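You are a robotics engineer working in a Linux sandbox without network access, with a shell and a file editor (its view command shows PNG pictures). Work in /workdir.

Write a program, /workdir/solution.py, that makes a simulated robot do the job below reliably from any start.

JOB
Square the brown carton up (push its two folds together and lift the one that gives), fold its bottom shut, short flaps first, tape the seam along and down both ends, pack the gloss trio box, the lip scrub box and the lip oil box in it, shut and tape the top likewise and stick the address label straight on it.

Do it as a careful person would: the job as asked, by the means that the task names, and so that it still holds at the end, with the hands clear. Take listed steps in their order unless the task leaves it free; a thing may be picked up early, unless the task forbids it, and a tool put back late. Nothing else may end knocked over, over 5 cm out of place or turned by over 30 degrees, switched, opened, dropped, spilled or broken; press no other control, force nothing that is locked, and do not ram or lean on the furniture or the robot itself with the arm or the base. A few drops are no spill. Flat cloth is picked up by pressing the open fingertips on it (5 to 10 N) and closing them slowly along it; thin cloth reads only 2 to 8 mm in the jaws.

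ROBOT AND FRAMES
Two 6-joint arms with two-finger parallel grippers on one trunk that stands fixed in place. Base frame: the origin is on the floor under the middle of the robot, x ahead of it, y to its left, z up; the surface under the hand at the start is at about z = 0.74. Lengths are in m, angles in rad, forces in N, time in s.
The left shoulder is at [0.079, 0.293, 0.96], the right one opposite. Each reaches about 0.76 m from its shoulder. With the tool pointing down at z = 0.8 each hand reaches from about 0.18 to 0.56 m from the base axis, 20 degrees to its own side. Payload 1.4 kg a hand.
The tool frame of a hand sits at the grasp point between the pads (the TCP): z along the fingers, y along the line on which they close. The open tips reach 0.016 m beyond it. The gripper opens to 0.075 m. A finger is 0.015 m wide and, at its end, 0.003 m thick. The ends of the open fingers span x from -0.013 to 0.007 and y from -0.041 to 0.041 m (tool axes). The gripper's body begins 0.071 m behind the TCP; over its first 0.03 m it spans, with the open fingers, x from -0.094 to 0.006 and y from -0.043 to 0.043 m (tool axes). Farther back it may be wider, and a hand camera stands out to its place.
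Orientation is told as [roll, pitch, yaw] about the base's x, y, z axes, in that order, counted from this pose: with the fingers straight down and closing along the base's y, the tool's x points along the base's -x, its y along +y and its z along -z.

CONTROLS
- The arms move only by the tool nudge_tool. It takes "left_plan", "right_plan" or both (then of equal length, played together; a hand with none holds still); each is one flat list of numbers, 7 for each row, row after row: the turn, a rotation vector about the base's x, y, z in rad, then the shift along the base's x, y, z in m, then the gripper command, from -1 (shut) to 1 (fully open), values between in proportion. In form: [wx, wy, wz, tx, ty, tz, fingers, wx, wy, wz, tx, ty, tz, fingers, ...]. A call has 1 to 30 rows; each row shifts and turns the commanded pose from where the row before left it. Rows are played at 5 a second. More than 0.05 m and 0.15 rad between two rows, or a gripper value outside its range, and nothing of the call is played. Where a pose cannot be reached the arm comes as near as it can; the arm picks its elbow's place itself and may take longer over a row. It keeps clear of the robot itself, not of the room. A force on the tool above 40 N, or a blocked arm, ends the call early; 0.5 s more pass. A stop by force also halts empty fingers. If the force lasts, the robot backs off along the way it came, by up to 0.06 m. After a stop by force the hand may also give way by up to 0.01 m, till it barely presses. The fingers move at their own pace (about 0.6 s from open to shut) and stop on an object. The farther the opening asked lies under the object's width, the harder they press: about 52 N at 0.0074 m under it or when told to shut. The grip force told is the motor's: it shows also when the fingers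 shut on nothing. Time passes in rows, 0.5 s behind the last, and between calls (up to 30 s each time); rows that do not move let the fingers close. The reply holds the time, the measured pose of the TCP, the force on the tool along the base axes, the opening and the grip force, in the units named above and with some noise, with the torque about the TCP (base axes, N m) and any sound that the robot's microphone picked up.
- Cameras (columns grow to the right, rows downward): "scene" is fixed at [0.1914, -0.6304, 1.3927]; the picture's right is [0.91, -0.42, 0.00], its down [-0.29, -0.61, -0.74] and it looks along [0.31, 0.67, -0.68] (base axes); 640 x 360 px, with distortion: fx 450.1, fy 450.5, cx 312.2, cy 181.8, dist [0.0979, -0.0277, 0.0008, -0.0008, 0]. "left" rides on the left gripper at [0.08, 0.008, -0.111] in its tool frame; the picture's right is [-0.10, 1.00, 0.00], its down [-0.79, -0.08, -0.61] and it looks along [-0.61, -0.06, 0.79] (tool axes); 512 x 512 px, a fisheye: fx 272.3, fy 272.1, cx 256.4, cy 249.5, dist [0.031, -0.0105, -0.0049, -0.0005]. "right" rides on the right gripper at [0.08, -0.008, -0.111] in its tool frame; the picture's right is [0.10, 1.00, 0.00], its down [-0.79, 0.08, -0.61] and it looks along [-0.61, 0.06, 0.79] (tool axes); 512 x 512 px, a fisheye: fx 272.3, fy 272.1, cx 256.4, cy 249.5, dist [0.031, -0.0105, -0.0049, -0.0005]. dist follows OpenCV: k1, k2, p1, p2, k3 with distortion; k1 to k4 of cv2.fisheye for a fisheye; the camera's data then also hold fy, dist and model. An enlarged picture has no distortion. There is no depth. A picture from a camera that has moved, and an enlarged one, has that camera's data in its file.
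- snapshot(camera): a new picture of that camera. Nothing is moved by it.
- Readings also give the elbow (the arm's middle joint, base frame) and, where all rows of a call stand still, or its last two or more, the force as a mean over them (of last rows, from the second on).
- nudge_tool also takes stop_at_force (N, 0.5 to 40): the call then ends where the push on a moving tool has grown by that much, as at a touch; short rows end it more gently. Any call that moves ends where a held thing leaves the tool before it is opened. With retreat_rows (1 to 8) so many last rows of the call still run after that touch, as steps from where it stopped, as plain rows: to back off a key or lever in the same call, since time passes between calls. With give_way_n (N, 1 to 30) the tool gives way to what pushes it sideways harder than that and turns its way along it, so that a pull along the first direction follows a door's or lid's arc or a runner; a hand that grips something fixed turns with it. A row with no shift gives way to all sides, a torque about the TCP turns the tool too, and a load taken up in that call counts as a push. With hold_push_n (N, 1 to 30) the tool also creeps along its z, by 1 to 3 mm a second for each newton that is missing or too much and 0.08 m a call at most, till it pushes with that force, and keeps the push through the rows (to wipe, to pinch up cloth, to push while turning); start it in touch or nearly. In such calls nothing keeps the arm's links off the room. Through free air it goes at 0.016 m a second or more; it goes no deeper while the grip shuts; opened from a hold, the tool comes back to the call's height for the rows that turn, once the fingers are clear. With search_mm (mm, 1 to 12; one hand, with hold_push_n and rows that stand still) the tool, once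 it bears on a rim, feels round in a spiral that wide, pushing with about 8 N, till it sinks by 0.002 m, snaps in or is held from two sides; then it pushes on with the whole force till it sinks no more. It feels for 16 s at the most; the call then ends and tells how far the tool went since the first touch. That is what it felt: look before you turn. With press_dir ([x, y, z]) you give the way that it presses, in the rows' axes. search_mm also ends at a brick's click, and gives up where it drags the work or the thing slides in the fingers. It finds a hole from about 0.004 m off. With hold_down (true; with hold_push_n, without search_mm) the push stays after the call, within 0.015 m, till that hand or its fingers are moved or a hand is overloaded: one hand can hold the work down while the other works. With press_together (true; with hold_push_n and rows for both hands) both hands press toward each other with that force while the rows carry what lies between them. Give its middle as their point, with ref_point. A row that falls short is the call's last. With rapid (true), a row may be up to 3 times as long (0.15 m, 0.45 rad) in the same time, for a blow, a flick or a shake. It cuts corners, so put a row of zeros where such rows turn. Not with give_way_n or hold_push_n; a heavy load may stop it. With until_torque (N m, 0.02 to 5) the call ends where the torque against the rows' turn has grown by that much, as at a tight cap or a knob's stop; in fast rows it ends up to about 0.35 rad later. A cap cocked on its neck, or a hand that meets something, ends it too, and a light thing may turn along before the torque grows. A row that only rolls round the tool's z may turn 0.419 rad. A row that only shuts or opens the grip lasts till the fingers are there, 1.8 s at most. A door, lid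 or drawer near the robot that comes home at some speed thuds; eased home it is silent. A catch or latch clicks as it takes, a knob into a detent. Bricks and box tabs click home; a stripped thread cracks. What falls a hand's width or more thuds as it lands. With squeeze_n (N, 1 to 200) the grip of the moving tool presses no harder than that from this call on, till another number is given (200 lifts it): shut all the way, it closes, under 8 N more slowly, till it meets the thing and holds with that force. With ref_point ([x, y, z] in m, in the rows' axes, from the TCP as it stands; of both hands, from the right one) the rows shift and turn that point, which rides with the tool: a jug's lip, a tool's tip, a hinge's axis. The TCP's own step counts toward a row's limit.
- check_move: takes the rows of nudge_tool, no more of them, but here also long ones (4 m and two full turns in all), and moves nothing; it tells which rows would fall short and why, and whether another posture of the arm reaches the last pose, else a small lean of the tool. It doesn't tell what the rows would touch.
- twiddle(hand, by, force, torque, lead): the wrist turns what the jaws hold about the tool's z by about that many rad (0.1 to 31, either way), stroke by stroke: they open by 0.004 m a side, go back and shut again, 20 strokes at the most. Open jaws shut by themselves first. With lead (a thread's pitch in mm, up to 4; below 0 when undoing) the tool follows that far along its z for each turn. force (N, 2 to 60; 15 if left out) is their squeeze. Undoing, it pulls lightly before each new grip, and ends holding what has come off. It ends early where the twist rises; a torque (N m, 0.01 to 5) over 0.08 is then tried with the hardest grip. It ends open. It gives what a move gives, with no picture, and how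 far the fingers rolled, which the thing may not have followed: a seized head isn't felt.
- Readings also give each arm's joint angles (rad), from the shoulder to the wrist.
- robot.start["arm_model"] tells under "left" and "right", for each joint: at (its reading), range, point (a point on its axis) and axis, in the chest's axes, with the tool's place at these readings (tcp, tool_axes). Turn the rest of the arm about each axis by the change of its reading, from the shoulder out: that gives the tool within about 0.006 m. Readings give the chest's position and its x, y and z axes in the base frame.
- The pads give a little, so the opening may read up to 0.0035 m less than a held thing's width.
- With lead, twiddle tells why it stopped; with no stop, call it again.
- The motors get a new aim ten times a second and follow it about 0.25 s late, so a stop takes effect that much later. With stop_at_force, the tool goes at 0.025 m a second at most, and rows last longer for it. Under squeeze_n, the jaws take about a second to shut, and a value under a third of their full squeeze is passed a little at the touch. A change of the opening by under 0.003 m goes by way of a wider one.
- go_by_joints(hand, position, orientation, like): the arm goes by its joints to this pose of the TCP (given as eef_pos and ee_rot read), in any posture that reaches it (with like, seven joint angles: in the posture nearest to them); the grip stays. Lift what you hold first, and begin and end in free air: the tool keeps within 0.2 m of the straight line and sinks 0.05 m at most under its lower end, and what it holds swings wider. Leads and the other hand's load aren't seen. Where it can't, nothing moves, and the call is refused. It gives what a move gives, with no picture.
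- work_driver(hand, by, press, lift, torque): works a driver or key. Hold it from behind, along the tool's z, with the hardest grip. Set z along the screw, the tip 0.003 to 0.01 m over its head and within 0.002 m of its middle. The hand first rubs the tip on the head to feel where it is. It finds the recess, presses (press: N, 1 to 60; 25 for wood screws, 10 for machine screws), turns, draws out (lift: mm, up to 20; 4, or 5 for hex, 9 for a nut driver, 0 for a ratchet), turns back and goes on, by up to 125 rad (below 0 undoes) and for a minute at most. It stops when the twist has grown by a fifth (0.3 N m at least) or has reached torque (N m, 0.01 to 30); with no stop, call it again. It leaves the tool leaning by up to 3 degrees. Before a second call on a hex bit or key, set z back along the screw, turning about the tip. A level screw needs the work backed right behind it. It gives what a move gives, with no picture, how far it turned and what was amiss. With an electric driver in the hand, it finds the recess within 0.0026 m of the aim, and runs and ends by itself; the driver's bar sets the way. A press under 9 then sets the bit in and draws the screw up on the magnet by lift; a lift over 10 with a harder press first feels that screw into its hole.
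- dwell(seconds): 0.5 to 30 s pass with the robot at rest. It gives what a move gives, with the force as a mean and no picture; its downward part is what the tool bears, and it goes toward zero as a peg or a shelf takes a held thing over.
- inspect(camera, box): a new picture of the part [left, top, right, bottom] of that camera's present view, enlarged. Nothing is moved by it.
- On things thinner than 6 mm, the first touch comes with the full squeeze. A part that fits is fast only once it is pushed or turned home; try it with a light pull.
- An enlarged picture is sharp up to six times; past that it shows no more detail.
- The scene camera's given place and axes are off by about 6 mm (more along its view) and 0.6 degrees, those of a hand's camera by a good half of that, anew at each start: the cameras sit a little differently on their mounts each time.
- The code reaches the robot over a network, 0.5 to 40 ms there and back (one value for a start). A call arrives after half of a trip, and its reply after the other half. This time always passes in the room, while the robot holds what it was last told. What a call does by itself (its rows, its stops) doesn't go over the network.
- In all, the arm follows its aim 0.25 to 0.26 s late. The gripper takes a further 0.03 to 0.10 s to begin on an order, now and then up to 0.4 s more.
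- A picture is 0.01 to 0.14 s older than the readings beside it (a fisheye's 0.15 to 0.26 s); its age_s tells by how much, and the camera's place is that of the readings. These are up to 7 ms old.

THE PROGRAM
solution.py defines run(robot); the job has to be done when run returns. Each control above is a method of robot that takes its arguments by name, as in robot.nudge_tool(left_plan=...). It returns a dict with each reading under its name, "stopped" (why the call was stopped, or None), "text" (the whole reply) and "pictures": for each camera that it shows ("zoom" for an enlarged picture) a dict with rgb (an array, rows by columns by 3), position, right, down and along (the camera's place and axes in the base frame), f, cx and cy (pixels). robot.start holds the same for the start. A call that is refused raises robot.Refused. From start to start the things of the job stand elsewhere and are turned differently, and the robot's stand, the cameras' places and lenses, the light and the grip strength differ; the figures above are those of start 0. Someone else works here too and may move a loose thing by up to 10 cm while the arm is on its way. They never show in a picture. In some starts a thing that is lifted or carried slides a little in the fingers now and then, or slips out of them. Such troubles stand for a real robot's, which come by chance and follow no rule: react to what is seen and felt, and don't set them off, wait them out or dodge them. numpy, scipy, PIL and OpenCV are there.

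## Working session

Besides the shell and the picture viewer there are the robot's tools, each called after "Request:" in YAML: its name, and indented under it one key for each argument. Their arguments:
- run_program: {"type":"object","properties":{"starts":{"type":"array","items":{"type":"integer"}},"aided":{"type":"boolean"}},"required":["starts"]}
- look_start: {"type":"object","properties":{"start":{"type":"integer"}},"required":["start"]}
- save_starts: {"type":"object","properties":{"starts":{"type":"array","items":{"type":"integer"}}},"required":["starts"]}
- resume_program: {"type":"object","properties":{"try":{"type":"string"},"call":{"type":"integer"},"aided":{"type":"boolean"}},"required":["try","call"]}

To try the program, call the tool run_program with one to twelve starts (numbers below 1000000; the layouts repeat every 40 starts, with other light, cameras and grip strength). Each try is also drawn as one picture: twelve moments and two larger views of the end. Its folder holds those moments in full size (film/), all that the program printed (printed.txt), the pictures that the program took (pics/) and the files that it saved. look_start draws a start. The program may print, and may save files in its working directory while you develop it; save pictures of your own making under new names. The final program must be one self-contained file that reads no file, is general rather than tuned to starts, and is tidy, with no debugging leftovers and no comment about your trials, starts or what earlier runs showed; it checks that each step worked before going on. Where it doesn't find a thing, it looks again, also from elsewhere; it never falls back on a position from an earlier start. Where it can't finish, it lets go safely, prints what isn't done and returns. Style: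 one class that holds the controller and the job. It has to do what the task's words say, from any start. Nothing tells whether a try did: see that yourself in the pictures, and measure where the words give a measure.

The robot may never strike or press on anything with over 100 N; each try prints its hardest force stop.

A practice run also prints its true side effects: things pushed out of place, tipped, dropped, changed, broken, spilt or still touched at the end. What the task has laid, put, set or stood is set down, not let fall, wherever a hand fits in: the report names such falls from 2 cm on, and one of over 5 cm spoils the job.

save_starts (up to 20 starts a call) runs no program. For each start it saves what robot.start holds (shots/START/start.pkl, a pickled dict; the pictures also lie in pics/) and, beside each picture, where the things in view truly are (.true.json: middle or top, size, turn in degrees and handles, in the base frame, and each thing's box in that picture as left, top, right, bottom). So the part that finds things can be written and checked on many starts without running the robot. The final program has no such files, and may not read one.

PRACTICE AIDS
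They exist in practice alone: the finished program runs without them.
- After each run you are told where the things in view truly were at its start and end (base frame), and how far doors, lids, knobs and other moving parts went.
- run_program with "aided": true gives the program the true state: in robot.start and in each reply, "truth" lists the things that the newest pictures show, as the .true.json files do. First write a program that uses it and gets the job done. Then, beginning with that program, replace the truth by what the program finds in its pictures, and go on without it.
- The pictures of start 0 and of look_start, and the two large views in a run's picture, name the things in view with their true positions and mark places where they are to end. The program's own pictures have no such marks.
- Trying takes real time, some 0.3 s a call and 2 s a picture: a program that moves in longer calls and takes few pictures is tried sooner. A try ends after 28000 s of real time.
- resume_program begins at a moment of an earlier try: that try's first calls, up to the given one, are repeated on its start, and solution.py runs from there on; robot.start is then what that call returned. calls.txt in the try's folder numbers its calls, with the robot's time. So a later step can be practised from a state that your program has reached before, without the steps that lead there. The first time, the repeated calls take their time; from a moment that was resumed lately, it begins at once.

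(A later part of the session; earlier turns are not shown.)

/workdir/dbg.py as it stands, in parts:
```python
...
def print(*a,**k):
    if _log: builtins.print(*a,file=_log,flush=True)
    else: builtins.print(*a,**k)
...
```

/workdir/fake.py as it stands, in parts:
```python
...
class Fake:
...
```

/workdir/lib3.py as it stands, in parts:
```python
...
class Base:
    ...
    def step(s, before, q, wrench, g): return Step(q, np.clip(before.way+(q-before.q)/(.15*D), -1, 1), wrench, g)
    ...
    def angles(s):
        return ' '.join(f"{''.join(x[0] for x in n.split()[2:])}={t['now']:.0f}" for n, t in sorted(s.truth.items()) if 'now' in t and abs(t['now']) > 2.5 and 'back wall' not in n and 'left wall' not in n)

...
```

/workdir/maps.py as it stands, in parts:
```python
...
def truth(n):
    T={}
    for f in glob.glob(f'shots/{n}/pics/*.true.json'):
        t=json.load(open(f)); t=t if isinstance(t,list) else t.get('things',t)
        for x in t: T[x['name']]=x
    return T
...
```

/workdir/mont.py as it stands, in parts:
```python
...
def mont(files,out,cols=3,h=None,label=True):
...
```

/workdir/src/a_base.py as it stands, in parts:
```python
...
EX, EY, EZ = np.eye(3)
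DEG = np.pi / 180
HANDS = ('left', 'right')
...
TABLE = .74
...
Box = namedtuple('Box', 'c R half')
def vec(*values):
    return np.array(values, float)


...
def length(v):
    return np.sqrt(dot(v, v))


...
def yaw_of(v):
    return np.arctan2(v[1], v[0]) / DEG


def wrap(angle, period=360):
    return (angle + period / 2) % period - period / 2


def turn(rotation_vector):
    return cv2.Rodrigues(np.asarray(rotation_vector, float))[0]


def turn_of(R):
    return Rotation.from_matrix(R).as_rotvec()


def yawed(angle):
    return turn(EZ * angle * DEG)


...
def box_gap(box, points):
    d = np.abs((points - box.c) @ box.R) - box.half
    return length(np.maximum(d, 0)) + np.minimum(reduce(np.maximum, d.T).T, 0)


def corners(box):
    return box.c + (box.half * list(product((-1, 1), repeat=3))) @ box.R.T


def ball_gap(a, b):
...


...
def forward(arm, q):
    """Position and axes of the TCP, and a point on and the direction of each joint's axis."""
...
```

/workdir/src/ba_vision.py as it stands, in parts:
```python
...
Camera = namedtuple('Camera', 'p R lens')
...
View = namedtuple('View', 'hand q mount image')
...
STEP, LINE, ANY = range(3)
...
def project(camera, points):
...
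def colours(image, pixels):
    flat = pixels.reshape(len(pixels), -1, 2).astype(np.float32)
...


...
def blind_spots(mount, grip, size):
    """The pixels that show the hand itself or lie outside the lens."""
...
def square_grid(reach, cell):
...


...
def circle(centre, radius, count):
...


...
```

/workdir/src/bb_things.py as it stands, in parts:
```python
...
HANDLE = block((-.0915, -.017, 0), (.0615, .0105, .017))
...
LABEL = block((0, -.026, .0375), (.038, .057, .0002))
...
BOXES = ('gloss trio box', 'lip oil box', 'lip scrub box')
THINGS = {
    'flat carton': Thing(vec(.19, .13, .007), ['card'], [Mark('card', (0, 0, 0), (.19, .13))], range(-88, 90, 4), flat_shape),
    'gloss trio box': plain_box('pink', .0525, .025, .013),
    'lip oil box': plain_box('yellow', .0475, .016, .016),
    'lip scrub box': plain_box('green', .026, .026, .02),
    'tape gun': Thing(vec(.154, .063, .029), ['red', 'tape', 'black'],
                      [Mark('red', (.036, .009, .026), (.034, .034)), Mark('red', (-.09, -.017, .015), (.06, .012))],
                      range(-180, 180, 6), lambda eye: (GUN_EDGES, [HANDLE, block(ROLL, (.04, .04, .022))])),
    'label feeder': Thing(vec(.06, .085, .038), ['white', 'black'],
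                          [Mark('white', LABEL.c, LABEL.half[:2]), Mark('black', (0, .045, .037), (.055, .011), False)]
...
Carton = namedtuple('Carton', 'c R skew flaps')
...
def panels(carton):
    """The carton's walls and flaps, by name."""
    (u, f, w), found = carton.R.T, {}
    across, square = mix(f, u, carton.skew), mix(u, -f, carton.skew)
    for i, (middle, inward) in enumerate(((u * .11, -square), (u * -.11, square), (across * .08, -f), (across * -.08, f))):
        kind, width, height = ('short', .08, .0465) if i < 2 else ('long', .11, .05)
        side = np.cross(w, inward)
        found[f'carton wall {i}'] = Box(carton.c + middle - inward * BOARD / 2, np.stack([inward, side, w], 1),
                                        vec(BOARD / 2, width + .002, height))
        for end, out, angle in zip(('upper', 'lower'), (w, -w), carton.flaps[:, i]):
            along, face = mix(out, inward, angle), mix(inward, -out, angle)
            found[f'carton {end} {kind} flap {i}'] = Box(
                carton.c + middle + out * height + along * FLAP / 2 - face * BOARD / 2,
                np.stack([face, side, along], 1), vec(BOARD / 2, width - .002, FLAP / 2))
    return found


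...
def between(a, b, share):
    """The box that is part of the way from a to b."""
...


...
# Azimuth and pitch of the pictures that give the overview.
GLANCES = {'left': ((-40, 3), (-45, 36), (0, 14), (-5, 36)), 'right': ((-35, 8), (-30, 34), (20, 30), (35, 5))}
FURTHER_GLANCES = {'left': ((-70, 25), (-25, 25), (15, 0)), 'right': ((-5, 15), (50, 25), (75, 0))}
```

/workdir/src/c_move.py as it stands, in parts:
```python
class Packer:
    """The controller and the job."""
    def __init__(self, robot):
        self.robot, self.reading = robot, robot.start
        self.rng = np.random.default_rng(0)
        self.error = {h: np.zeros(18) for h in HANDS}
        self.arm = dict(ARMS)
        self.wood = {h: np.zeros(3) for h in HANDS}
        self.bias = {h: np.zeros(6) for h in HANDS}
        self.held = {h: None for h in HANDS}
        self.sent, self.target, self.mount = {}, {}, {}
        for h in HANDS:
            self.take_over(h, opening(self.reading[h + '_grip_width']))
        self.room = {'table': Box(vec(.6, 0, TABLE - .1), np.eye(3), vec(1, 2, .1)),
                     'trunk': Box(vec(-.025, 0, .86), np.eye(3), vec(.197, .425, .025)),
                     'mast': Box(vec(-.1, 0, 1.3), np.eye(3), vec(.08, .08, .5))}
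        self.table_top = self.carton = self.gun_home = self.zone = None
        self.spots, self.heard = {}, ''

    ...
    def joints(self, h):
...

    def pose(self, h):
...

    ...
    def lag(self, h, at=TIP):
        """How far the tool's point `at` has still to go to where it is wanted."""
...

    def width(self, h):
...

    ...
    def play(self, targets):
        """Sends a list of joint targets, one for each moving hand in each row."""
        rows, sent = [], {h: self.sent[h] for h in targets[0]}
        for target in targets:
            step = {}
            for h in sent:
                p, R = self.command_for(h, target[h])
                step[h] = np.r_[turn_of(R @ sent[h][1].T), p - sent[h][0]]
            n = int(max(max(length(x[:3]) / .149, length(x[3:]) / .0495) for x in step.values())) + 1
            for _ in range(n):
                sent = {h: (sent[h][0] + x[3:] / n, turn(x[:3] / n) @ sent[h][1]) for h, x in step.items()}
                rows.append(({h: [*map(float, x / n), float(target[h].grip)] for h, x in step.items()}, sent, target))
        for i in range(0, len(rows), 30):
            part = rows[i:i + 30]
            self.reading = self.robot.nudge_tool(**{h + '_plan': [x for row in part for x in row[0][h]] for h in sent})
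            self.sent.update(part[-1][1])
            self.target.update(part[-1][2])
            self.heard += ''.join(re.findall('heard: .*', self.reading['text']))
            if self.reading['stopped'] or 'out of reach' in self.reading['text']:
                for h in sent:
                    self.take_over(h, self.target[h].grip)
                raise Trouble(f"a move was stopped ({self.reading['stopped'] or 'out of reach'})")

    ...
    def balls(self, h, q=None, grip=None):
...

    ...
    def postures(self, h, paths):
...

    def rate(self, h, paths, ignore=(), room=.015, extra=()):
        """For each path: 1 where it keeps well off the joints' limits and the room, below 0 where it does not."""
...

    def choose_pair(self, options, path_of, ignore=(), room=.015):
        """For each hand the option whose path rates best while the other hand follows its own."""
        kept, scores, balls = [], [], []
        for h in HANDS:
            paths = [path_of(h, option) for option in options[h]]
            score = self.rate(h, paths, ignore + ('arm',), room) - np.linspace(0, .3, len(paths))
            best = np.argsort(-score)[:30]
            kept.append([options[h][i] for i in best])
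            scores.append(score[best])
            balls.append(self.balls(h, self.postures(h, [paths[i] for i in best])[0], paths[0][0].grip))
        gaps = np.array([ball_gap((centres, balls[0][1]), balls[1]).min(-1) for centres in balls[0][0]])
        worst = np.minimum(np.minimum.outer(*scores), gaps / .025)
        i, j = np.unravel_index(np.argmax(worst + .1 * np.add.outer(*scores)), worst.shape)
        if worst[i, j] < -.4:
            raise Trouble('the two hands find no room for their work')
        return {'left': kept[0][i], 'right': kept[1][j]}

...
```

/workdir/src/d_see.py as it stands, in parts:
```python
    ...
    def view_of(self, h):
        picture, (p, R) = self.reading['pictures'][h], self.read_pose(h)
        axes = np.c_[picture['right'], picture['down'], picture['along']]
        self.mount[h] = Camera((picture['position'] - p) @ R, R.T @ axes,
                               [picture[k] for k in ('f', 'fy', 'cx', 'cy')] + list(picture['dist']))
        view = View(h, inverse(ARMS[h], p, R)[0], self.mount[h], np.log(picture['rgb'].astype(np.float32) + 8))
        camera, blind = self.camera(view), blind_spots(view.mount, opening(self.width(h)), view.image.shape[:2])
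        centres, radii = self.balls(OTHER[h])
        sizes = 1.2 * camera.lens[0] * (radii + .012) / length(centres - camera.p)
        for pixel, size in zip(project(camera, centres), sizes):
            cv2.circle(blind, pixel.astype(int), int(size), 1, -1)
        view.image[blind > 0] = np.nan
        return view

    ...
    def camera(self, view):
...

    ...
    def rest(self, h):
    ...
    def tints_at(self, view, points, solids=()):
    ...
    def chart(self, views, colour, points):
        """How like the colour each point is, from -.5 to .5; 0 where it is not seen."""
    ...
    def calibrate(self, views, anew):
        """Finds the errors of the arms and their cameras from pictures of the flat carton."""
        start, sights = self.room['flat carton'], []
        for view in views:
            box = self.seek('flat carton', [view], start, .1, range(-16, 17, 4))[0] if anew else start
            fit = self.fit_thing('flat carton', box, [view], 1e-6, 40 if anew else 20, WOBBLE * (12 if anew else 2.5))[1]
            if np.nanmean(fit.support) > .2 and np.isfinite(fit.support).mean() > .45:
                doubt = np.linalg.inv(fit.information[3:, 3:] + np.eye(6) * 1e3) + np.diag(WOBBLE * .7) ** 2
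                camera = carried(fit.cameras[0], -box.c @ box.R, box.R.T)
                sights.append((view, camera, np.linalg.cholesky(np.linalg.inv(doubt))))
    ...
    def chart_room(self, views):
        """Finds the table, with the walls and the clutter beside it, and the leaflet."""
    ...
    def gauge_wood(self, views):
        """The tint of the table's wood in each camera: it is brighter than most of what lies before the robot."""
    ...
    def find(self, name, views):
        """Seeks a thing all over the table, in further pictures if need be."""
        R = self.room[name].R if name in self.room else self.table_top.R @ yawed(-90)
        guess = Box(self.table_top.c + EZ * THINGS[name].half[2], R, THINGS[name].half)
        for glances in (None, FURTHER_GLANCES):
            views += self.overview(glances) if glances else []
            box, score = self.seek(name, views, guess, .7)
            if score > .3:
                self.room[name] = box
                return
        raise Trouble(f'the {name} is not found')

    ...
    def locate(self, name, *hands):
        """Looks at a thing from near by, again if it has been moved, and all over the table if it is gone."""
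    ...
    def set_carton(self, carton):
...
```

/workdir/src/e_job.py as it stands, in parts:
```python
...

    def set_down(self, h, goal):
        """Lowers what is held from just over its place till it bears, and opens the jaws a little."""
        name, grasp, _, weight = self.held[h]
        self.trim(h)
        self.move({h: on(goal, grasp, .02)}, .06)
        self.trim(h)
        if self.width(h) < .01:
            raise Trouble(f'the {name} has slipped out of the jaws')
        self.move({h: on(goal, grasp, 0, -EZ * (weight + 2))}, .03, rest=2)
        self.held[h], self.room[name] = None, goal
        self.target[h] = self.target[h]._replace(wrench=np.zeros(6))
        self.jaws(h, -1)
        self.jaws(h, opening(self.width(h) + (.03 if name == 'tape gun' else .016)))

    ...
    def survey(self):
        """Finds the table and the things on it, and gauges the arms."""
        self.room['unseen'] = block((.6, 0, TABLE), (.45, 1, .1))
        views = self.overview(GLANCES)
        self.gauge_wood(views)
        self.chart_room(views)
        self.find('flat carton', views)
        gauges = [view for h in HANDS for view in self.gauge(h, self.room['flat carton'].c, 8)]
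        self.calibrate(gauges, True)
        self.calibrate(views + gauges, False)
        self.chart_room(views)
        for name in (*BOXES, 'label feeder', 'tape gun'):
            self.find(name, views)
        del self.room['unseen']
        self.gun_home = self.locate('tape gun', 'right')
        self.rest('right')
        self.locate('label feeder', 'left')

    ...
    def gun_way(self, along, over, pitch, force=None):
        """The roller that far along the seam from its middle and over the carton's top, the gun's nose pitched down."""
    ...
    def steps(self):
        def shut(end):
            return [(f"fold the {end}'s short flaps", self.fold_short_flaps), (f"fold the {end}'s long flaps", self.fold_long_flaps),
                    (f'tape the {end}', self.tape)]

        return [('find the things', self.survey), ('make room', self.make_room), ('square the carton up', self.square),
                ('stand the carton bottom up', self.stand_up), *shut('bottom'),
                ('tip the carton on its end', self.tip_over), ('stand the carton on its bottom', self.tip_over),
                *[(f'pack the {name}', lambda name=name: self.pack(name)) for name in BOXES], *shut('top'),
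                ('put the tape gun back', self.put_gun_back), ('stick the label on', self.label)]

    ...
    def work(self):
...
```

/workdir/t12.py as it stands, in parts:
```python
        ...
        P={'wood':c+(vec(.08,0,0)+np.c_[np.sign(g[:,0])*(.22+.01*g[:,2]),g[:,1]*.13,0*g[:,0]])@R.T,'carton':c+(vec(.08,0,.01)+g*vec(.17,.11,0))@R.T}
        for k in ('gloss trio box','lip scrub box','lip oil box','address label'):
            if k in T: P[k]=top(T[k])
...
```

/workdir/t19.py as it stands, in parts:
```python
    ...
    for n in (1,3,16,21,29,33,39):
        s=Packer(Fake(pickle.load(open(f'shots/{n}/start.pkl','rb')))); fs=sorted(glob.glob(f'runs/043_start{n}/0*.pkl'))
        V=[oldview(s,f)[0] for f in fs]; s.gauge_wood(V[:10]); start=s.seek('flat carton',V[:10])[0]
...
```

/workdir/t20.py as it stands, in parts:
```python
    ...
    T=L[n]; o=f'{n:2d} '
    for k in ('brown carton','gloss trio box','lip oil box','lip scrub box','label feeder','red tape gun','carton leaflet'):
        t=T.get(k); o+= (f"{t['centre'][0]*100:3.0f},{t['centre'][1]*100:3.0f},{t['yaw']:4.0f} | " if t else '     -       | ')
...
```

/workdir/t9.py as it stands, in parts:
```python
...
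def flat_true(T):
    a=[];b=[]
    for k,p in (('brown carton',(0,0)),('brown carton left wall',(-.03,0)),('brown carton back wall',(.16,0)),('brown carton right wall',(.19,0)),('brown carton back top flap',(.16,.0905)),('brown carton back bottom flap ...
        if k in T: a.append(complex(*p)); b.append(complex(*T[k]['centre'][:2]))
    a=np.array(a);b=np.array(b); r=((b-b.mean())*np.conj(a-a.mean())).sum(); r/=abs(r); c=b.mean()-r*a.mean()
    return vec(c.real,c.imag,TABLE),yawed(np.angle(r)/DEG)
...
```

```bash
cd /workdir; cat > src/z_dev.py <<'E'


# ================================================================ development shim (not in the final program)
import builtins, pickle, sys, os, glob, time, traceback
np.set_printoptions(precision=4, suppress=True, linewidth=200)
LOG = None
def log(*a):
    builtins.print(*a, file=LOG, flush=True)
def I(x): return ','.join(str(int(round(v))) if np.isfinite(v) else 'nan' for v in np.ravel(x))
def plain(x):
    if isinstance(x, tuple) and hasattr(x, '_fields'): return {'__nt': type(x).__name__, 'v': [plain(v) for v in x]}
    if isinstance(x, dict): return {k: plain(v) for k, v in x.items()}
    if isinstance(x, (list, tuple)): return type(x)(plain(v) for v in x)
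    return x
def unplain(x):
    if isinstance(x, dict) and '__nt' in x: return globals()[x['__nt']](*[unplain(v) for v in x['v']])
    if isinstance(x, dict): return {k: unplain(v) for k, v in x.items()}
    if isinstance(x, (list, tuple)): return type(x)(unplain(v) for v in x)
    return x
def caller(n=1):
    f = sys._getframe(2); names = []
    while f and len(names) < n:
        if f.f_code.co_name not in ('play', 'move', 'go', 'snap', 'view_of', 'attempt', '<lambda>', '<listcomp>', 'look', 'glance', 'jaws', 'choose', 'choose_pair'): names.append(f'{f.f_code.co_name}:{f.f_lineno}')
        f = f.f_back
    return '<'.join(names)
def flat_true(T):
    a = []; b = []
    for k, p in (('', (0, 0)), (' left wall', (-.03, 0)), (' back wall', (.16, 0)), (' right wall', (.19, 0)), (' back top flap', (.16, .0905)), (' back bottom flap', (.16, -.0905)), (' front top flap', (0, .0905)), (' front bottom flap', (0, -.0905)), (' left top flap', (-.03, .087)), (' left bottom flap', (-.03, -.087)), (' right top flap', (.19, .087)), (' right bottom flap', (.19, -.087))):
        if 'brown carton' + k in T: a.append(complex(*p)); b.append(complex(*T['brown carton' + k]['centre'][:2]))
    if len(a) < 3: return None
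    a = np.array(a); b = np.array(b); r = ((b - b.mean()) * np.conj(a - a.mean())).sum(); r /= abs(r); c = b.mean() - r * (a.mean() - .08)
    return Box(vec(c.real, c.imag, TABLE + .007), yawed(np.angle(r) / DEG), THINGS['flat carton'].half)
SIDES = ('right', 'left', 'front', 'back')
def tube_true(T, old):
    """the true carton in its own frame (z toward the top); angles that are not listed stay as in old"""
    flaps = old.flaps.copy() if old else np.zeros((2, 4)); skew = old.skew if old else 0
    for e, end in enumerate(('top', 'bottom')):
        for i, side in enumerate(SIDES):
            if f'brown carton {side} {end} flap' in T: flaps[e, i] = T[f'brown carton {side} {end} flap']['now']
    for side, k in (('left', 1), ('right', 1), ('back', -1)):
        if f'brown carton {side} wall' in T: skew = k * (T[f'brown carton {side} wall']['now'] - 90)
    P = panels(Carton(0 * EZ, np.eye(3), skew, flaps)); a = []; b = []
    for i, side in enumerate(SIDES):
        kind = 'short' if i < 2 else 'long'
        for mine, name in ((f'carton wall {i}', f'brown carton {side} wall' if side != 'front' else 'brown carton'), (f'carton upper {kind} flap {i}', f'brown carton {side} top flap'), (f'carton lower {kind} flap {i}', f'brown carton {side} bottom flap')):
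            if name in T: a.append(P[mine].c); b.append(T[name]['centre'])
    if len(a) < 4: return None
    a = np.array(a); b = np.array(b); R = Rotation.align_vectors(b - b.mean(0), a - a.mean(0))[0].as_matrix()
    return Carton(b.mean(0) - R @ a.mean(0), R, skew, flaps)
def like(t, mine):
    """the true carton, with its axes named as in mine"""
    c, R, skew, flaps = t
    if R[:, 2] @ mine.R[:, 2] < 0: R, skew, flaps = R * vec(1, -1, -1), -skew, flaps[::-1, [0, 1, 3, 2]]
    if R[:, 0] @ mine.R[:, 0] < 0: R, flaps = R * vec(-1, -1, 1), flaps[:, [1, 0, 3, 2]]
    return Carton(c, R, skew, flaps)
class Spy:
    def __init__(s, robot): s.r, s.n, s.truth, s.start, s.Refused = robot, 0, {}, robot.start, robot.Refused; s.take(robot.start)
    def take(s, reply):
        s.fresh = {t['name']: t for t in reply.get('truth') or []}; s.truth.update(s.fresh)
        return reply
    def __getattr__(s, name):
        def call(**k):
            s.n += 1
            return s.take(getattr(s.r, name)(**k))
        return call
class Dev(Packer):
    USE_TRUTH = True
    def __init__(s, robot):
        super().__init__(Spy(robot)); s.pics = 0; s.frame = (0 * EZ, np.eye(3)); s.true_tube = None; s.first = 0; s.last_step = 99; s.seen = {}
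    def view_of(s, h):
        v = super().view_of(h); s.pics += 1; name = f'{s.pics:03d}_{h[0]}'; s.seen.update(s.robot.fresh)
        cv2.imwrite(name + '.png', s.reading['pictures'][h]['rgb'][:, :, ::-1])
        pickle.dump(plain(dict(view=v._replace(image=None), blind=np.packbits(np.isnan(v.image[..., 0])), truth=s.robot.truth, fresh=s.robot.fresh, state=s.state(), where=caller(3))), open(name + '.pkl', 'wb'))
        return v
    def state(s): return {k: v for k, v in s.__dict__.items() if k not in ('robot', 'reading', 'rng', 'seen', 'first', 'last_step')}
    def mine(s, x): return x._replace(c=s.frame[0] + s.frame[1] @ x.c, R=s.frame[1] @ x.R)
    def true_box(s, name, T):
        if name == 'flat carton': b = flat_true(T); return b and s.mine(b)
        t = T.get(name.replace('tape', 'red tape'))
        if name == 'label feeder':
            t = T.get('address label')
            return t and s.mine(Box(vec(*t['centre']) - yawed(t['yaw']) @ LABEL.c, yawed(t['yaw']), THINGS[name].half))
        return t and s.mine(Box(vec(*t['centre']), yawed(t['yaw']), THINGS[name].half))
    def miss(s, name, T):
        t, b = s.true_box(name, T), s.room[name]
        if not t: return '?'
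        return f"{I((b.c - t.c)[:2] * 1e3)} {wrap(yaw_of(b.R[:, 0]) - yaw_of(t.R[:, 0]), 90 if 'scrub' in name else 180 if 'box' in name else 360):.1f}"
    def calibrate(s, views, anew):
        miss = super().calibrate(views, anew); t = flat_true(s.robot.truth); b = s.room['flat carton']
        if t: R = b.R @ t.R.T; s.frame = (b.c - R @ t.c, R); log('cal', len(views), I(miss), 'frame', I((b.c - t.c) * 1e3), round(yaw_of(R[:, 0]), 1))
        return miss
    def seek(s, name, views, guess, within, turns=None):
        r = super().seek(name, views, guess, within, turns); s.score = r[1]; return r
    def fit(s, *a, **k):
        r = super().fit(*a, **k); s.support = np.nanmean(r.support); return r
    def find(s, name, views):
        super().find(name, views); log('find', name, round(s.score, 2), s.miss(name, s.robot.truth), 'at', I(s.room[name].c[:2] * 1e3), I(yaw_of(s.room[name].R[:, 0])))
    def recognize(s, name, views):
        r = super().recognize(name, views); T = s.seen; s.seen = {}
        log(f'  #{s.pics} recognize', name, f'{s.score:.2f} {s.support:.2f} moved', r and round(r * 1e3), 'err', s.miss(name, T), 'at', I(s.room[name].c[:2] * 1e3), I(yaw_of(s.room[name].R[:, 0])), caller())
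        return r
    def look(s, h, *a, **k):
        if sys._getframe(2).f_code.co_name != 'x' and h == 'left': s.seen = {}
        return super().look(h, *a, **k)
    def show(s, c): return f"{I(c.c * 1e3)} u{I(c.R[:, 0] * 100)} skew {c.skew:.0f} flaps {I(c.flaps[0])}/{I(c.flaps[1])}"
    def see_carton(s, *a, **k):
        guess = s.carton; s.seen = {}; r = super().see_carton(*a, **k); t = tube_true(s.seen, s.true_tube); c = s.carton
        if t:
            s.true_tube = t; t = like(s.mine(t), c); rot = turn_of(c.R @ t.R.T) / DEG
            log(f'  #{s.pics} carton true', s.show(t), f'| guess off {I((guess.c - t.c) * 1e3)} {I(turn_of(guess.R @ t.R.T) / DEG)} | fit {s.support:.2f} err', I((c.c - t.c) * 1e3), I(rot), f'{c.skew - t.skew:.0f}', I(c.flaps[0] - t.flaps[0]), caller())
            if s.USE_TRUTH and (length(c.c - t.c) > .008 or length(rot) > 4 or abs(c.skew - t.skew) > 4 or np.abs(c.flaps[0] - t.flaps[0]).max() > 10):
                s.set_carton(t._replace(R=turn(-rot * DEG * vec(-1, -1, 0)) @ t.R if length(rot[:2]) < 5 else t.R)); log('     (truth used)')
        else: log(f'  #{s.pics} carton fit', s.show(c), f'{s.support:.2f}', caller())
        return r
    def play(s, targets):
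        try: super().play(targets)
        except Trouble:
            log('STOP', caller(2), s.reading['text'][:600]); log({h: [I(t[h].q / DEG) for t in targets[::4]] for h in targets[0]}, {h: I(s.joints(h) / DEG) for h in HANDS}); raise
        ang = ' '.join(''.join(w[0] for w in k.split()[2:]) + f"={t['now']:.0f}" for k, t in s.robot.fresh.items() if 'now' in t and abs(t['now']) > 3)
        builtins.print(s.robot.n, f"t{s.reading['time_s']:.0f}", caller(2), *[f"{h[0]}:{I(s.pose(h).p * 1e3)} lag{I(s.lag(h) * 1e3)} F{I(s.reading[h + '_force'])} w{s.width(h) * 1e3:.0f} q{I(s.joints(h) / DEG)}" for h in targets[0]], ang, *re.findall('heard: .*', s.reading['text']), file=MOVES, flush=True)
    def roll_on(s, hold, along, over, pitch, *a):
        r = super().roll_on(hold, along, over, pitch, *a); at = s.gun_way(0, 0, 0).at
        builtins.print('     roller aim', I((along * 1e3, over * 1e3, pitch)), 'at', I(vec(*r) * 1e3), 'side', I(s.lag('right', at) @ s.carton.R[:, 1] * 1e3), file=MOVES, flush=True)
        return r
    def steps(s): return super().steps()[s.first:s.last_step + 1]
    def attempt(s, name, step):
        i = [x[0] for x in Packer.steps(s)].index(name)
        pickle.dump(plain(dict(state=s.state(), truth=s.robot.truth)), open(f'step{i}.pkl', 'wb'))
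        for f in (LOG, MOVES): builtins.print(f"STEP {i} {name} call {s.robot.n} t{s.reading['time_s']:.0f} real {time.time() - T0:.0f}", file=f, flush=True)
        def logged():
            try: step()
            except Trouble as t: log('TROUBLE', t, [f'{x.name}:{x.lineno}' for x in traceback.extract_tb(t.__traceback__)[1:]]); raise
        return super().attempt(name, logged)
def run(robot):
    global LOG, MOVES, T0
    LOG = open('log.txt', 'w'); MOVES = open('moves.txt', 'w'); T0 = time.time()
    s = Dev(robot); s.last_step = LAST
    if RESUME:
        d = unplain(pickle.load(open(f'/workdir/runs/{RESUME[0]}/step{RESUME[1]}.pkl', 'rb'))); s.__dict__.update(d['state']); s.first = RESUME[1]; s.robot.truth = {**d['truth'], **s.robot.truth}
    try: s.work()
    except Exception: log(traceback.format_exc()); raise
    finally: log(f"END call {s.robot.n} t{s.reading['time_s']:.0f} real {time.time() - T0:.0f}")
E
cat > b.sh <<'E'
#!/bin/sh
# ./b.sh final | ./b.sh LAST [RUN STEP]
cd /workdir
cat src/a_base.py src/ba_vision.py src/bb_things.py src/c_move.py src/d_see.py src/e_job.py > solution.py
[ "$1" = final ] && exit
cat src/z_dev.py >> solution.py
echo "LAST = ${1:-99}" >> solution.py
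if [ -n "$2" ]; then echo "RESUME = ('$2', $3)" >> solution.py; grep "^STEP $3 " runs/$2/log.txt; else echo "RESUME = None" >> solution.py; fi
python3 -m py_compile solution.py
E
chmod +x b.sh
cat > nv.py <<'E'
"""dev helpers on the new sources"""
import sys,os,glob,pickle,json,re
SRC=''.join(open('/workdir/src/'+f).read() for f in sorted(os.listdir('/workdir/src')) if f[0] in 'abcdez' and f.endswith('.py'))
exec(compile(SRC,'ALL','exec'))
from mont import mont
from fake import Fake
START=pickle.load(open('/workdir/shots/0/start.pkl','rb'))
def load(f,cls=None):
    """-> packer in the state of that picture, the view, the saved dict"""
    f=f[:-4] if f.endswith(('.png','.pkl')) else f
    d=unplain(pickle.load(open(f+'.pkl','rb'))); d['rgb']=cv2.imread(f+'.png')[:,:,::-1].copy(); im=np.log(d['rgb'].astype(np.float32)+8)
    im[np.unpackbits(d['blind']).reshape(512,512)>0]=np.nan; s=(cls or Dev)(Fake(START)); s.__dict__.update(d['state']); d['name']=f
    return s,d['view']._replace(image=im),d
def pic(run,n): return glob.glob(f'/workdir/runs/{run}/{n:03d}_?.png')[0]
def dots(im,cam,P,col=(0,255,0),k=1,r=.8):
    for q in project(cam,P): cv2.circle(im,tuple(np.round(((q+.5)*k-.5)*16).astype(int)),int(r*16),col,-1,cv2.LINE_AA,4)
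E
cat > t21.py <<'E'
from nv import *
def oldview(f):
    d=pickle.load(open(f,'rb')); h,q,grip,mount,lens,_=d['view']['v']; rgb=cv2.imread(f[:-4]+'.png')[:,:,::-1]
    m=Camera(mount['v'][0],mount['v'][1],lens); im=np.log(rgb.astype(np.float32)+8); im[blind_spots(m,grip[h],(512,512))>0]=np.nan
    return View(h,q[h],m,im),d['truth']
out={}
for n in (1,3,6,9,13,15,16,21,27,29,33,39):
    s=Dev(Fake(pickle.load(open(f'shots/{n}/start.pkl','rb')))); fs=sorted(glob.glob(f'runs/043_start{n}/0*.pkl'))
    V=[oldview(f)[0] for f in fs[:10]]; T=oldview(fs[-1])[1]; s.gauge_wood(V); s.chart_room(V); s.robot.truth=T
    s.overview=lambda g:[]
    print(n,'table',I(s.table_top.c*1e3),I(yaw_of(s.table_top.R[:,0])),'leaflet',I(s.room['leaflet'].c*1e3),round(s.score,2),T.get('carton leaflet',{}).get('centre'))
    for name in ('flat carton',*BOXES,'label feeder','tape gun'):
        try: s.find(name,V)
        except Trouble as t: print(t,s.score)
        t=s.true_box(name,T)
        if t: s.room[name]=t
    out[n]=plain(dict(room=s.room,table_top=s.table_top,mount={v.hand:v.mount for v in V}))
pickle.dump(out,open('v/rooms.pkl','wb'))
E
python3 t21.py 2>&1 | cut -c1-120 | grep -v "box"
```

```text
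1 table 648,-168,740 0 leaflet 923,-209,861 0.2 None
find flat carton 0.61 7,6 2.6 at 539,-244 -50
the label feeder is not found 0.14119359198957682
find tape gun 0.52 10,8 -1.0 at 519,-559 -6
3 table 523,-168,740 4 leaflet 837,-178,861 0.13 None
find flat carton 0.52 -4,30 0.6 at 463,-228 -62
the label feeder is not found 0.19925283454358578
find tape gun 0.48 17,8 -5.0 at 350,-550 4
6 table 452,-319,740 -44 leaflet 609,-509,861 0.27 [0.678, -0.44, 0.873]
find flat carton 0.6 0,-4 1.6 at 332,-292 -150
the label feeder is not found 0.16505745414178818
the tape gun is not found 0.2518942356109619
9 table 417,-328,740 -48 leaflet 604,-510,861 0.23 [0.554, -0.551, 0.873]
find flat carton 0.36 6,2 -0.1 at 389,-268 -106
the label feeder is not found 0.07079265196807683
the tape gun is not found 0.25330750644207
13 table 532,-114,740 -2 leaflet 726,-208,861 0.28 None
find flat carton 0.61 -8,-5 0.9 at 292,-158 -120
the label feeder is not found 0.16550989012466744
find tape gun 0.59 -3,9 2.0 at 332,-466 -2
15 table 568,-123,740 4 leaflet 738,-226,861 0.22 None
find flat carton 0.63 3,3 3.7 at 301,-172 -106
the label feeder is not found 0.25858455896377563
find tape gun 0.55 2,3 0.0 at 354,-488 4
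16 table 692,-159,740 -2 leaflet 903,-188,861 0.23 None
find flat carton 0.59 -24,3 2.1 at 491,-208 -112
the label feeder is not found 0.09697272675111887
find tape gun 0.49 -27,18 -2.0 at 492,-550 4
21 table 630,-150,740 2 leaflet 848,-179,861 0.24 None
find flat carton 0.59 -10,5 2.1 at 467,-215 -124
the label feeder is not found 0.17299535777419806
find tape gun 0.51 -13,20 1.0 at 475,-554 14
27 table 603,-177,740 0 leaflet 831,-231,861 0.25 None
find flat carton 0.5 16,0 1.0 at 462,-308 -82
the label feeder is not found 0.13768868520855904
find tape gun 0.34 33,1 -32.0 at 474,-603 -18
29 table 550,-123,740 0 leaflet 776,-150,861 0.03 [0.775, -0.156, 0.873]
find flat carton 0.68 -7,4 -0.7 at 506,-216 -94
the label feeder is not found 0.2715515699237585
find tape gun 0.53 12,-3 1.0 at 439,-568 0
33 table 639,-123,740 0 leaflet 881,-210,861 0.25 None
find flat carton 0.68 -11,-2 -1.4 at 552,-232 -70
the label feeder is not found 0.10818761936388908
find tape gun 0.44 -12,0 1.0 at 515,-563 24
39 table 586,-177,740 0 leaflet 823,-243,861 0.24 None
find flat carton 0.72 -6,13 5.1 at 460,-237 -94
the label feeder is not found 0.1262628766708076
find tape gun 0.55 17,8 4.0 at 488,-555 -6
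```

```bash
cd /workdir; cat > t22.py <<'E'
from nv import *
exec(open('t21.py').read().split('out={}')[0].split('\n',1)[1])
ims=[]
for n in (1,9,16,29,33):
    s=Dev(Fake(pickle.load(open(f'shots/{n}/start.pkl','rb')))); fs=sorted(glob.glob(f'runs/043_start{n}/0*.pkl'))
    V=[oldview(f)[0] for f in fs[:10]]; T=oldview(fs[-1])[1]; s.gauge_wood(V); b=s.true_box('label feeder',T)
    G=b.c+square_grid(80,.0015)@b.R.T+EZ*.037
    seen=[np.isfinite(s.tints_at(v,G)[...,0]).mean()*(v.hand=='left') for v in V]; v=V[int(np.argmax(seen))]
    im=np.nan_to_num(np.exp(colours(v.image,project(s.camera(v),G)))-8).clip(0,255).astype(np.uint8)[:,:,::-1]
    t=s.tints_at(v,G); print(n,'label',I(np.nanmedian(t[65:95,40:90].reshape(-1,3),0)*100),I(np.nanpercentile(t[65:95,40:90,0],80)*100),'body',I(np.nanmedian(t[55:105,105:115].reshape(-1,3),0)*100))
    ch=[(np.clip(s.chart(V,c,G)+.5,0,1)*255).astype(np.uint8) for c in('white','black')]
    ims+= [np.ascontiguousarray(im),cv2.cvtColor(ch[0],cv2.COLOR_GRAY2BGR),cv2.cvtColor(ch[1],cv2.COLOR_GRAY2BGR)]
mont([cv2.resize(i,(240,240)) for i in ims],'v/m.png',6)
E
python3 t22.py
```

```text
1 label 27,-14,-21 37 body 37,-14,-21
9 label 19,-14,-22 26 body 18,-14,-22
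16 label -109,-15,-26 -107 body -109,-8,-18
29 label 31,-13,-22 42 body -70,-13,-27
33 label 16,-14,-24 39 body nan,nan,nan/workdir/t22.py:10: RuntimeWarning: All-NaN slice encountered
  t=s.tints_at(v,G); print(n,'label',I(np.nanmedian(t[65:95,40:90].reshape(-1,3),0)*100),I(np.nanpercentile(t[65:95,40:90,0],80)*100),'body',I(np.nanmedian(t[55:105,105:115].reshape(-1,3),0)*100))
```

View /workdir/v/m.png

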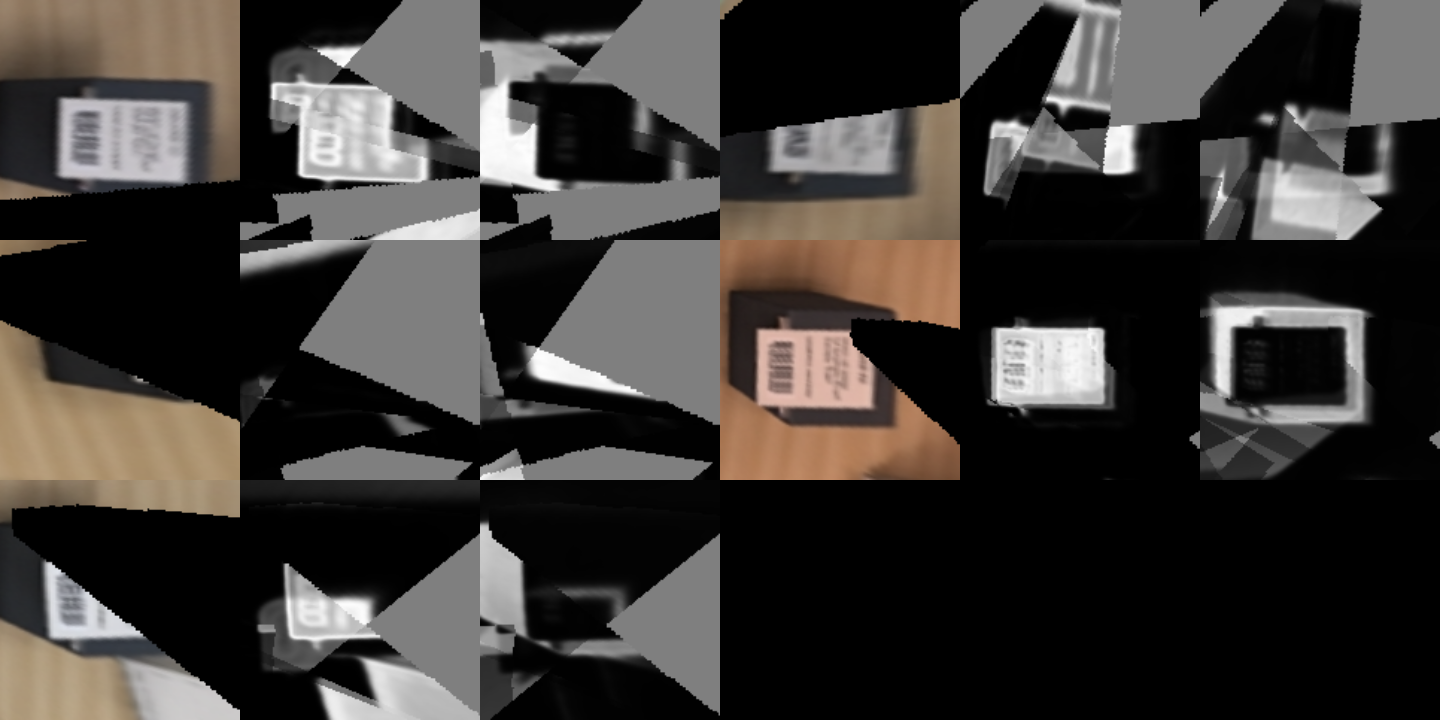

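```bash
cd /workdir; python3 - <<'E'
def sub(f,a,b):
    s=open('/workdir/src/'+f).read(); assert a in s,(f,a); open('/workdir/src/'+f,'w').write(s.replace(a,b,1))
sub('bb_things.py',"((-40, 3), (-45, 36), (0, 14), (-5, 36)), 'right': ((-35, 8), (-30, 34), (20, 30), (35, 5))","((-40, 3), (-45, 44), (0, 14), (-10, 44)), 'right': ((-35, 8), (-25, 42), (20, 34), (45, 5))")
sub('e_job.py',"""        self.calibrate(views + gauges, False)
""","""        views += gauges
        self.calibrate(views, False)
""")
sub('d_see.py',"if score > .3:","if score > (.2 if name == 'label feeder' else .3):")
sub('z_dev.py',"""        super().find(name, views); log(""","""        try: super().find(name, views)
        except Trouble:
            t = s.true_box(name, s.robot.truth); log('NOT FOUND', name)
            if not (t and s.USE_TRUTH): raise
            s.room[name] = t
        log(""")
E
cat > dry.py <<'E'
"""dry run without physics: python3 dry.py layouts... ; env FIRST/LAST"""
from nv import *
ROOMS=pickle.load(open('/workdir/v/rooms.pkl','rb'))
class Dry(Packer):
    def survey(s):
        d=unplain(ROOMS[s.n]); s.room.update(d['room']); s.table_top=d['table_top']; s.mount=d['mount']
        if 'tape gun' not in s.room: s.room['tape gun']=Box(vec(.05,-.53,.769),yawed(-40),THINGS['tape gun'].half)
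        s.rest('right'); s.rest('left'); s.gun_home=s.locate('tape gun','right'); s.rest('right'); s.locate('label feeder','left')
    def command_for(s,h,t): return forward(s.arm[h],t.q)[:2]
    def trim(s,*a,**k): pass
    def snap(s,h): pass
    def recognize(s,name,views): return 0
    def see_carton(s,hands=HANDS,**k):
        points=np.vstack([corners(box) for box in panels(s.carton).values()])
        for h in hands: s.look(h,points,(15,65),['carton'])
    def pick(s,h,name,grasps): s.w=2*(HANDLE if name=='tape gun' else THINGS[name]).half[1]; print('   pick',name,I(s.room[name].c[:2]*1e3),I(yaw_of(s.room[name].R[:,0]))) if V else 0; super().pick(h,name,grasps)
    def put(s,h,goal): print('    put',I(goal.c[:2]*1e3),I(yaw_of(goal.R[:,0]))) if V else 0; super().put(h,goal)
    def slide(s,name,goal,holds,force):
        box=s.room[name]; P=np.array([corners(between(box,goal,t)) for t in np.linspace(0,1,12)]); P=np.linspace(P[:,:,None],P[:,None],9)
        gaps={n:round(box_gap(b,P).min()*1e3) for n,b in s.room.items() if n not in(name,'table')}
        print('   slide',name,I(box.c[:2]*1e3),I(yaw_of(box.R[:,0])),'->',I(goal.c[:2]*1e3),[I(x[0][:2]*100)+f'/{x[1]}/{x[2]}' for x in holds.values()],{n:g for n,g in gaps.items() if g<12}); super().slide(name,goal,holds,force)
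    def width(s,h): return s.w if s.target[h].grip==-1 else s.reading[h+'_grip_width']
    def roll_on(s,hold,along,over,pitch,*a):
        r=super().roll_on(hold,along,over,pitch,*a); s.heard+='snap'*(pitch==48)
        return (.1255,over-.02) if along>.117 and over>0 else r
    def choose(s,h,options,path_of,ignore=(),room=.015,extra=()):
        sc=s.rate(h,[path_of(o) for o in options],ignore,room).max()
        if sc<.35: print('      choose',caller(),round(sc,2))
        return super().choose(h,options,path_of,ignore,room)
    def choose_pair(s,options,path_of,ignore=(),room=.015):
        r=super().choose_pair(options,path_of,ignore,room); P={h:[path_of(h,r[h])] for h in HANDS}
        sc=[s.rate(h,P[h],ignore+('arm',),room)[0] for h in HANDS]; g=ball_gap(*[s.balls(h,s.postures(h,P[h])[0][0],P[h][0][0].grip) for h in HANDS]).min()
        if min(sc)<.35 or g<.008: print('      pair',caller(),I(vec(*sc)*100),'gap',round(g*1e3))
        return r
    def play(s,targets):
        for h in targets[0]:
            Q=np.array([x[h].q for x in targets]); C,r=s.balls(h,Q,targets[-1][h].grip); r[FINGER_ENDS]=-1; o=OTHER[h]
            bad={n:round(float((box_gap(b,C)-r).min())*1e3) for n,b in s.room.items()}
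            bad['arm']=round(1e3*ball_gap((C,r),s.balls(o,np.array([x[o].q for x in targets]),targets[-1][o].grip) if o in targets[0] else s.balls(o)).min())
            m=np.minimum(Q-LIMITS[:,0],LIMITS[:,1]-Q).min(0)/DEG; free=sys._getframe(1).f_code.co_name=='go'; who=caller()
            bad={n:v for n,v in bad.items() if v<-3 and (free or not (n.startswith('carton') or s.held[h] and n=='table' or n in BOXES+('tape gun',) and who.startswith(('pick','set_down','put','pack'))))}
            if (bad or m.min()<3) and (who,h) not in s.told: s.told.add((who,h)); print('      !',who,h,bad,'j',m.argmin()+1,round(m.min()))
        super().play(targets)
    def attempt(s,name,step):
        t=s.reading['time_s']; t0=time.time()
        try: step()
        except Trouble as e: print('  TROUBLE',name,e,[f'{x.name}:{x.lineno}' for x in traceback.extract_tb(e.__traceback__)[1:]]); return False
        if V: print(' ',name,round(s.reading['time_s']-t),'s',round(time.time()-t0),'cpu')
        if name=='make room': print('   spots',{k:I(v[:2]*100) for k,v in s.spots.items()})
        return True
V=os.environ.get('V')
for n in map(int,sys.argv[1:]):
    print('== layout',n); s=Dry(Fake(pickle.load(open(f'shots/{n}/start.pkl','rb')))); s.n=n; s.w=0; s.told=set(); s.work(); print('   sim',round(s.reading['time_s']),'calls',s.robot.n)
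E
V=1 timeout 550 python3 dry.py 1 2>&1 | cut -c1-220
```

```text
== layout 1
  find the things 13 s 1 cpu
   pick gloss trio box 476,91 -19
    put 350,300 0
   pick lip oil box 536,359 -99
    put 470,350 -173
  make room 61 s 5 cpu
   spots {'flat': '41,-14', -30: '42,-7', -90: '39,-1'}
   slide flat carton 532,-250 -53 -> 410,-140 ['-16,0/25/0', '16,0/25/0'] {}
  square the carton up 81 s 4 cpu
  stand the carton bottom up 32 s 3 cpu
  fold the bottom's short flaps 86 s 4 cpu
  fold the bottom's long flaps 77 s 5 cpu
   pick tape gun 509,-567 -5
    put 422,-516 41
   pick tape gun 422,-516 41
      pair beside_gun:1545 100,-3 gap 21
    put 422,-516 41
  tape the bottom 151 s 5 cpu
  TROUBLE tip the carton on its end the two hands find no room for their work ['tip_over:1377', 'roll:1352', 'choose_pair:31', 'choose_pair:820']
Not done: tip the carton on its end; stand the carton on its bottom; pack the gloss trio box; pack the lip oil box; pack the lip scrub box; fold the top's short flaps; fold the top's long flaps; tape the top; put the tap
   sim 506 calls 207
```

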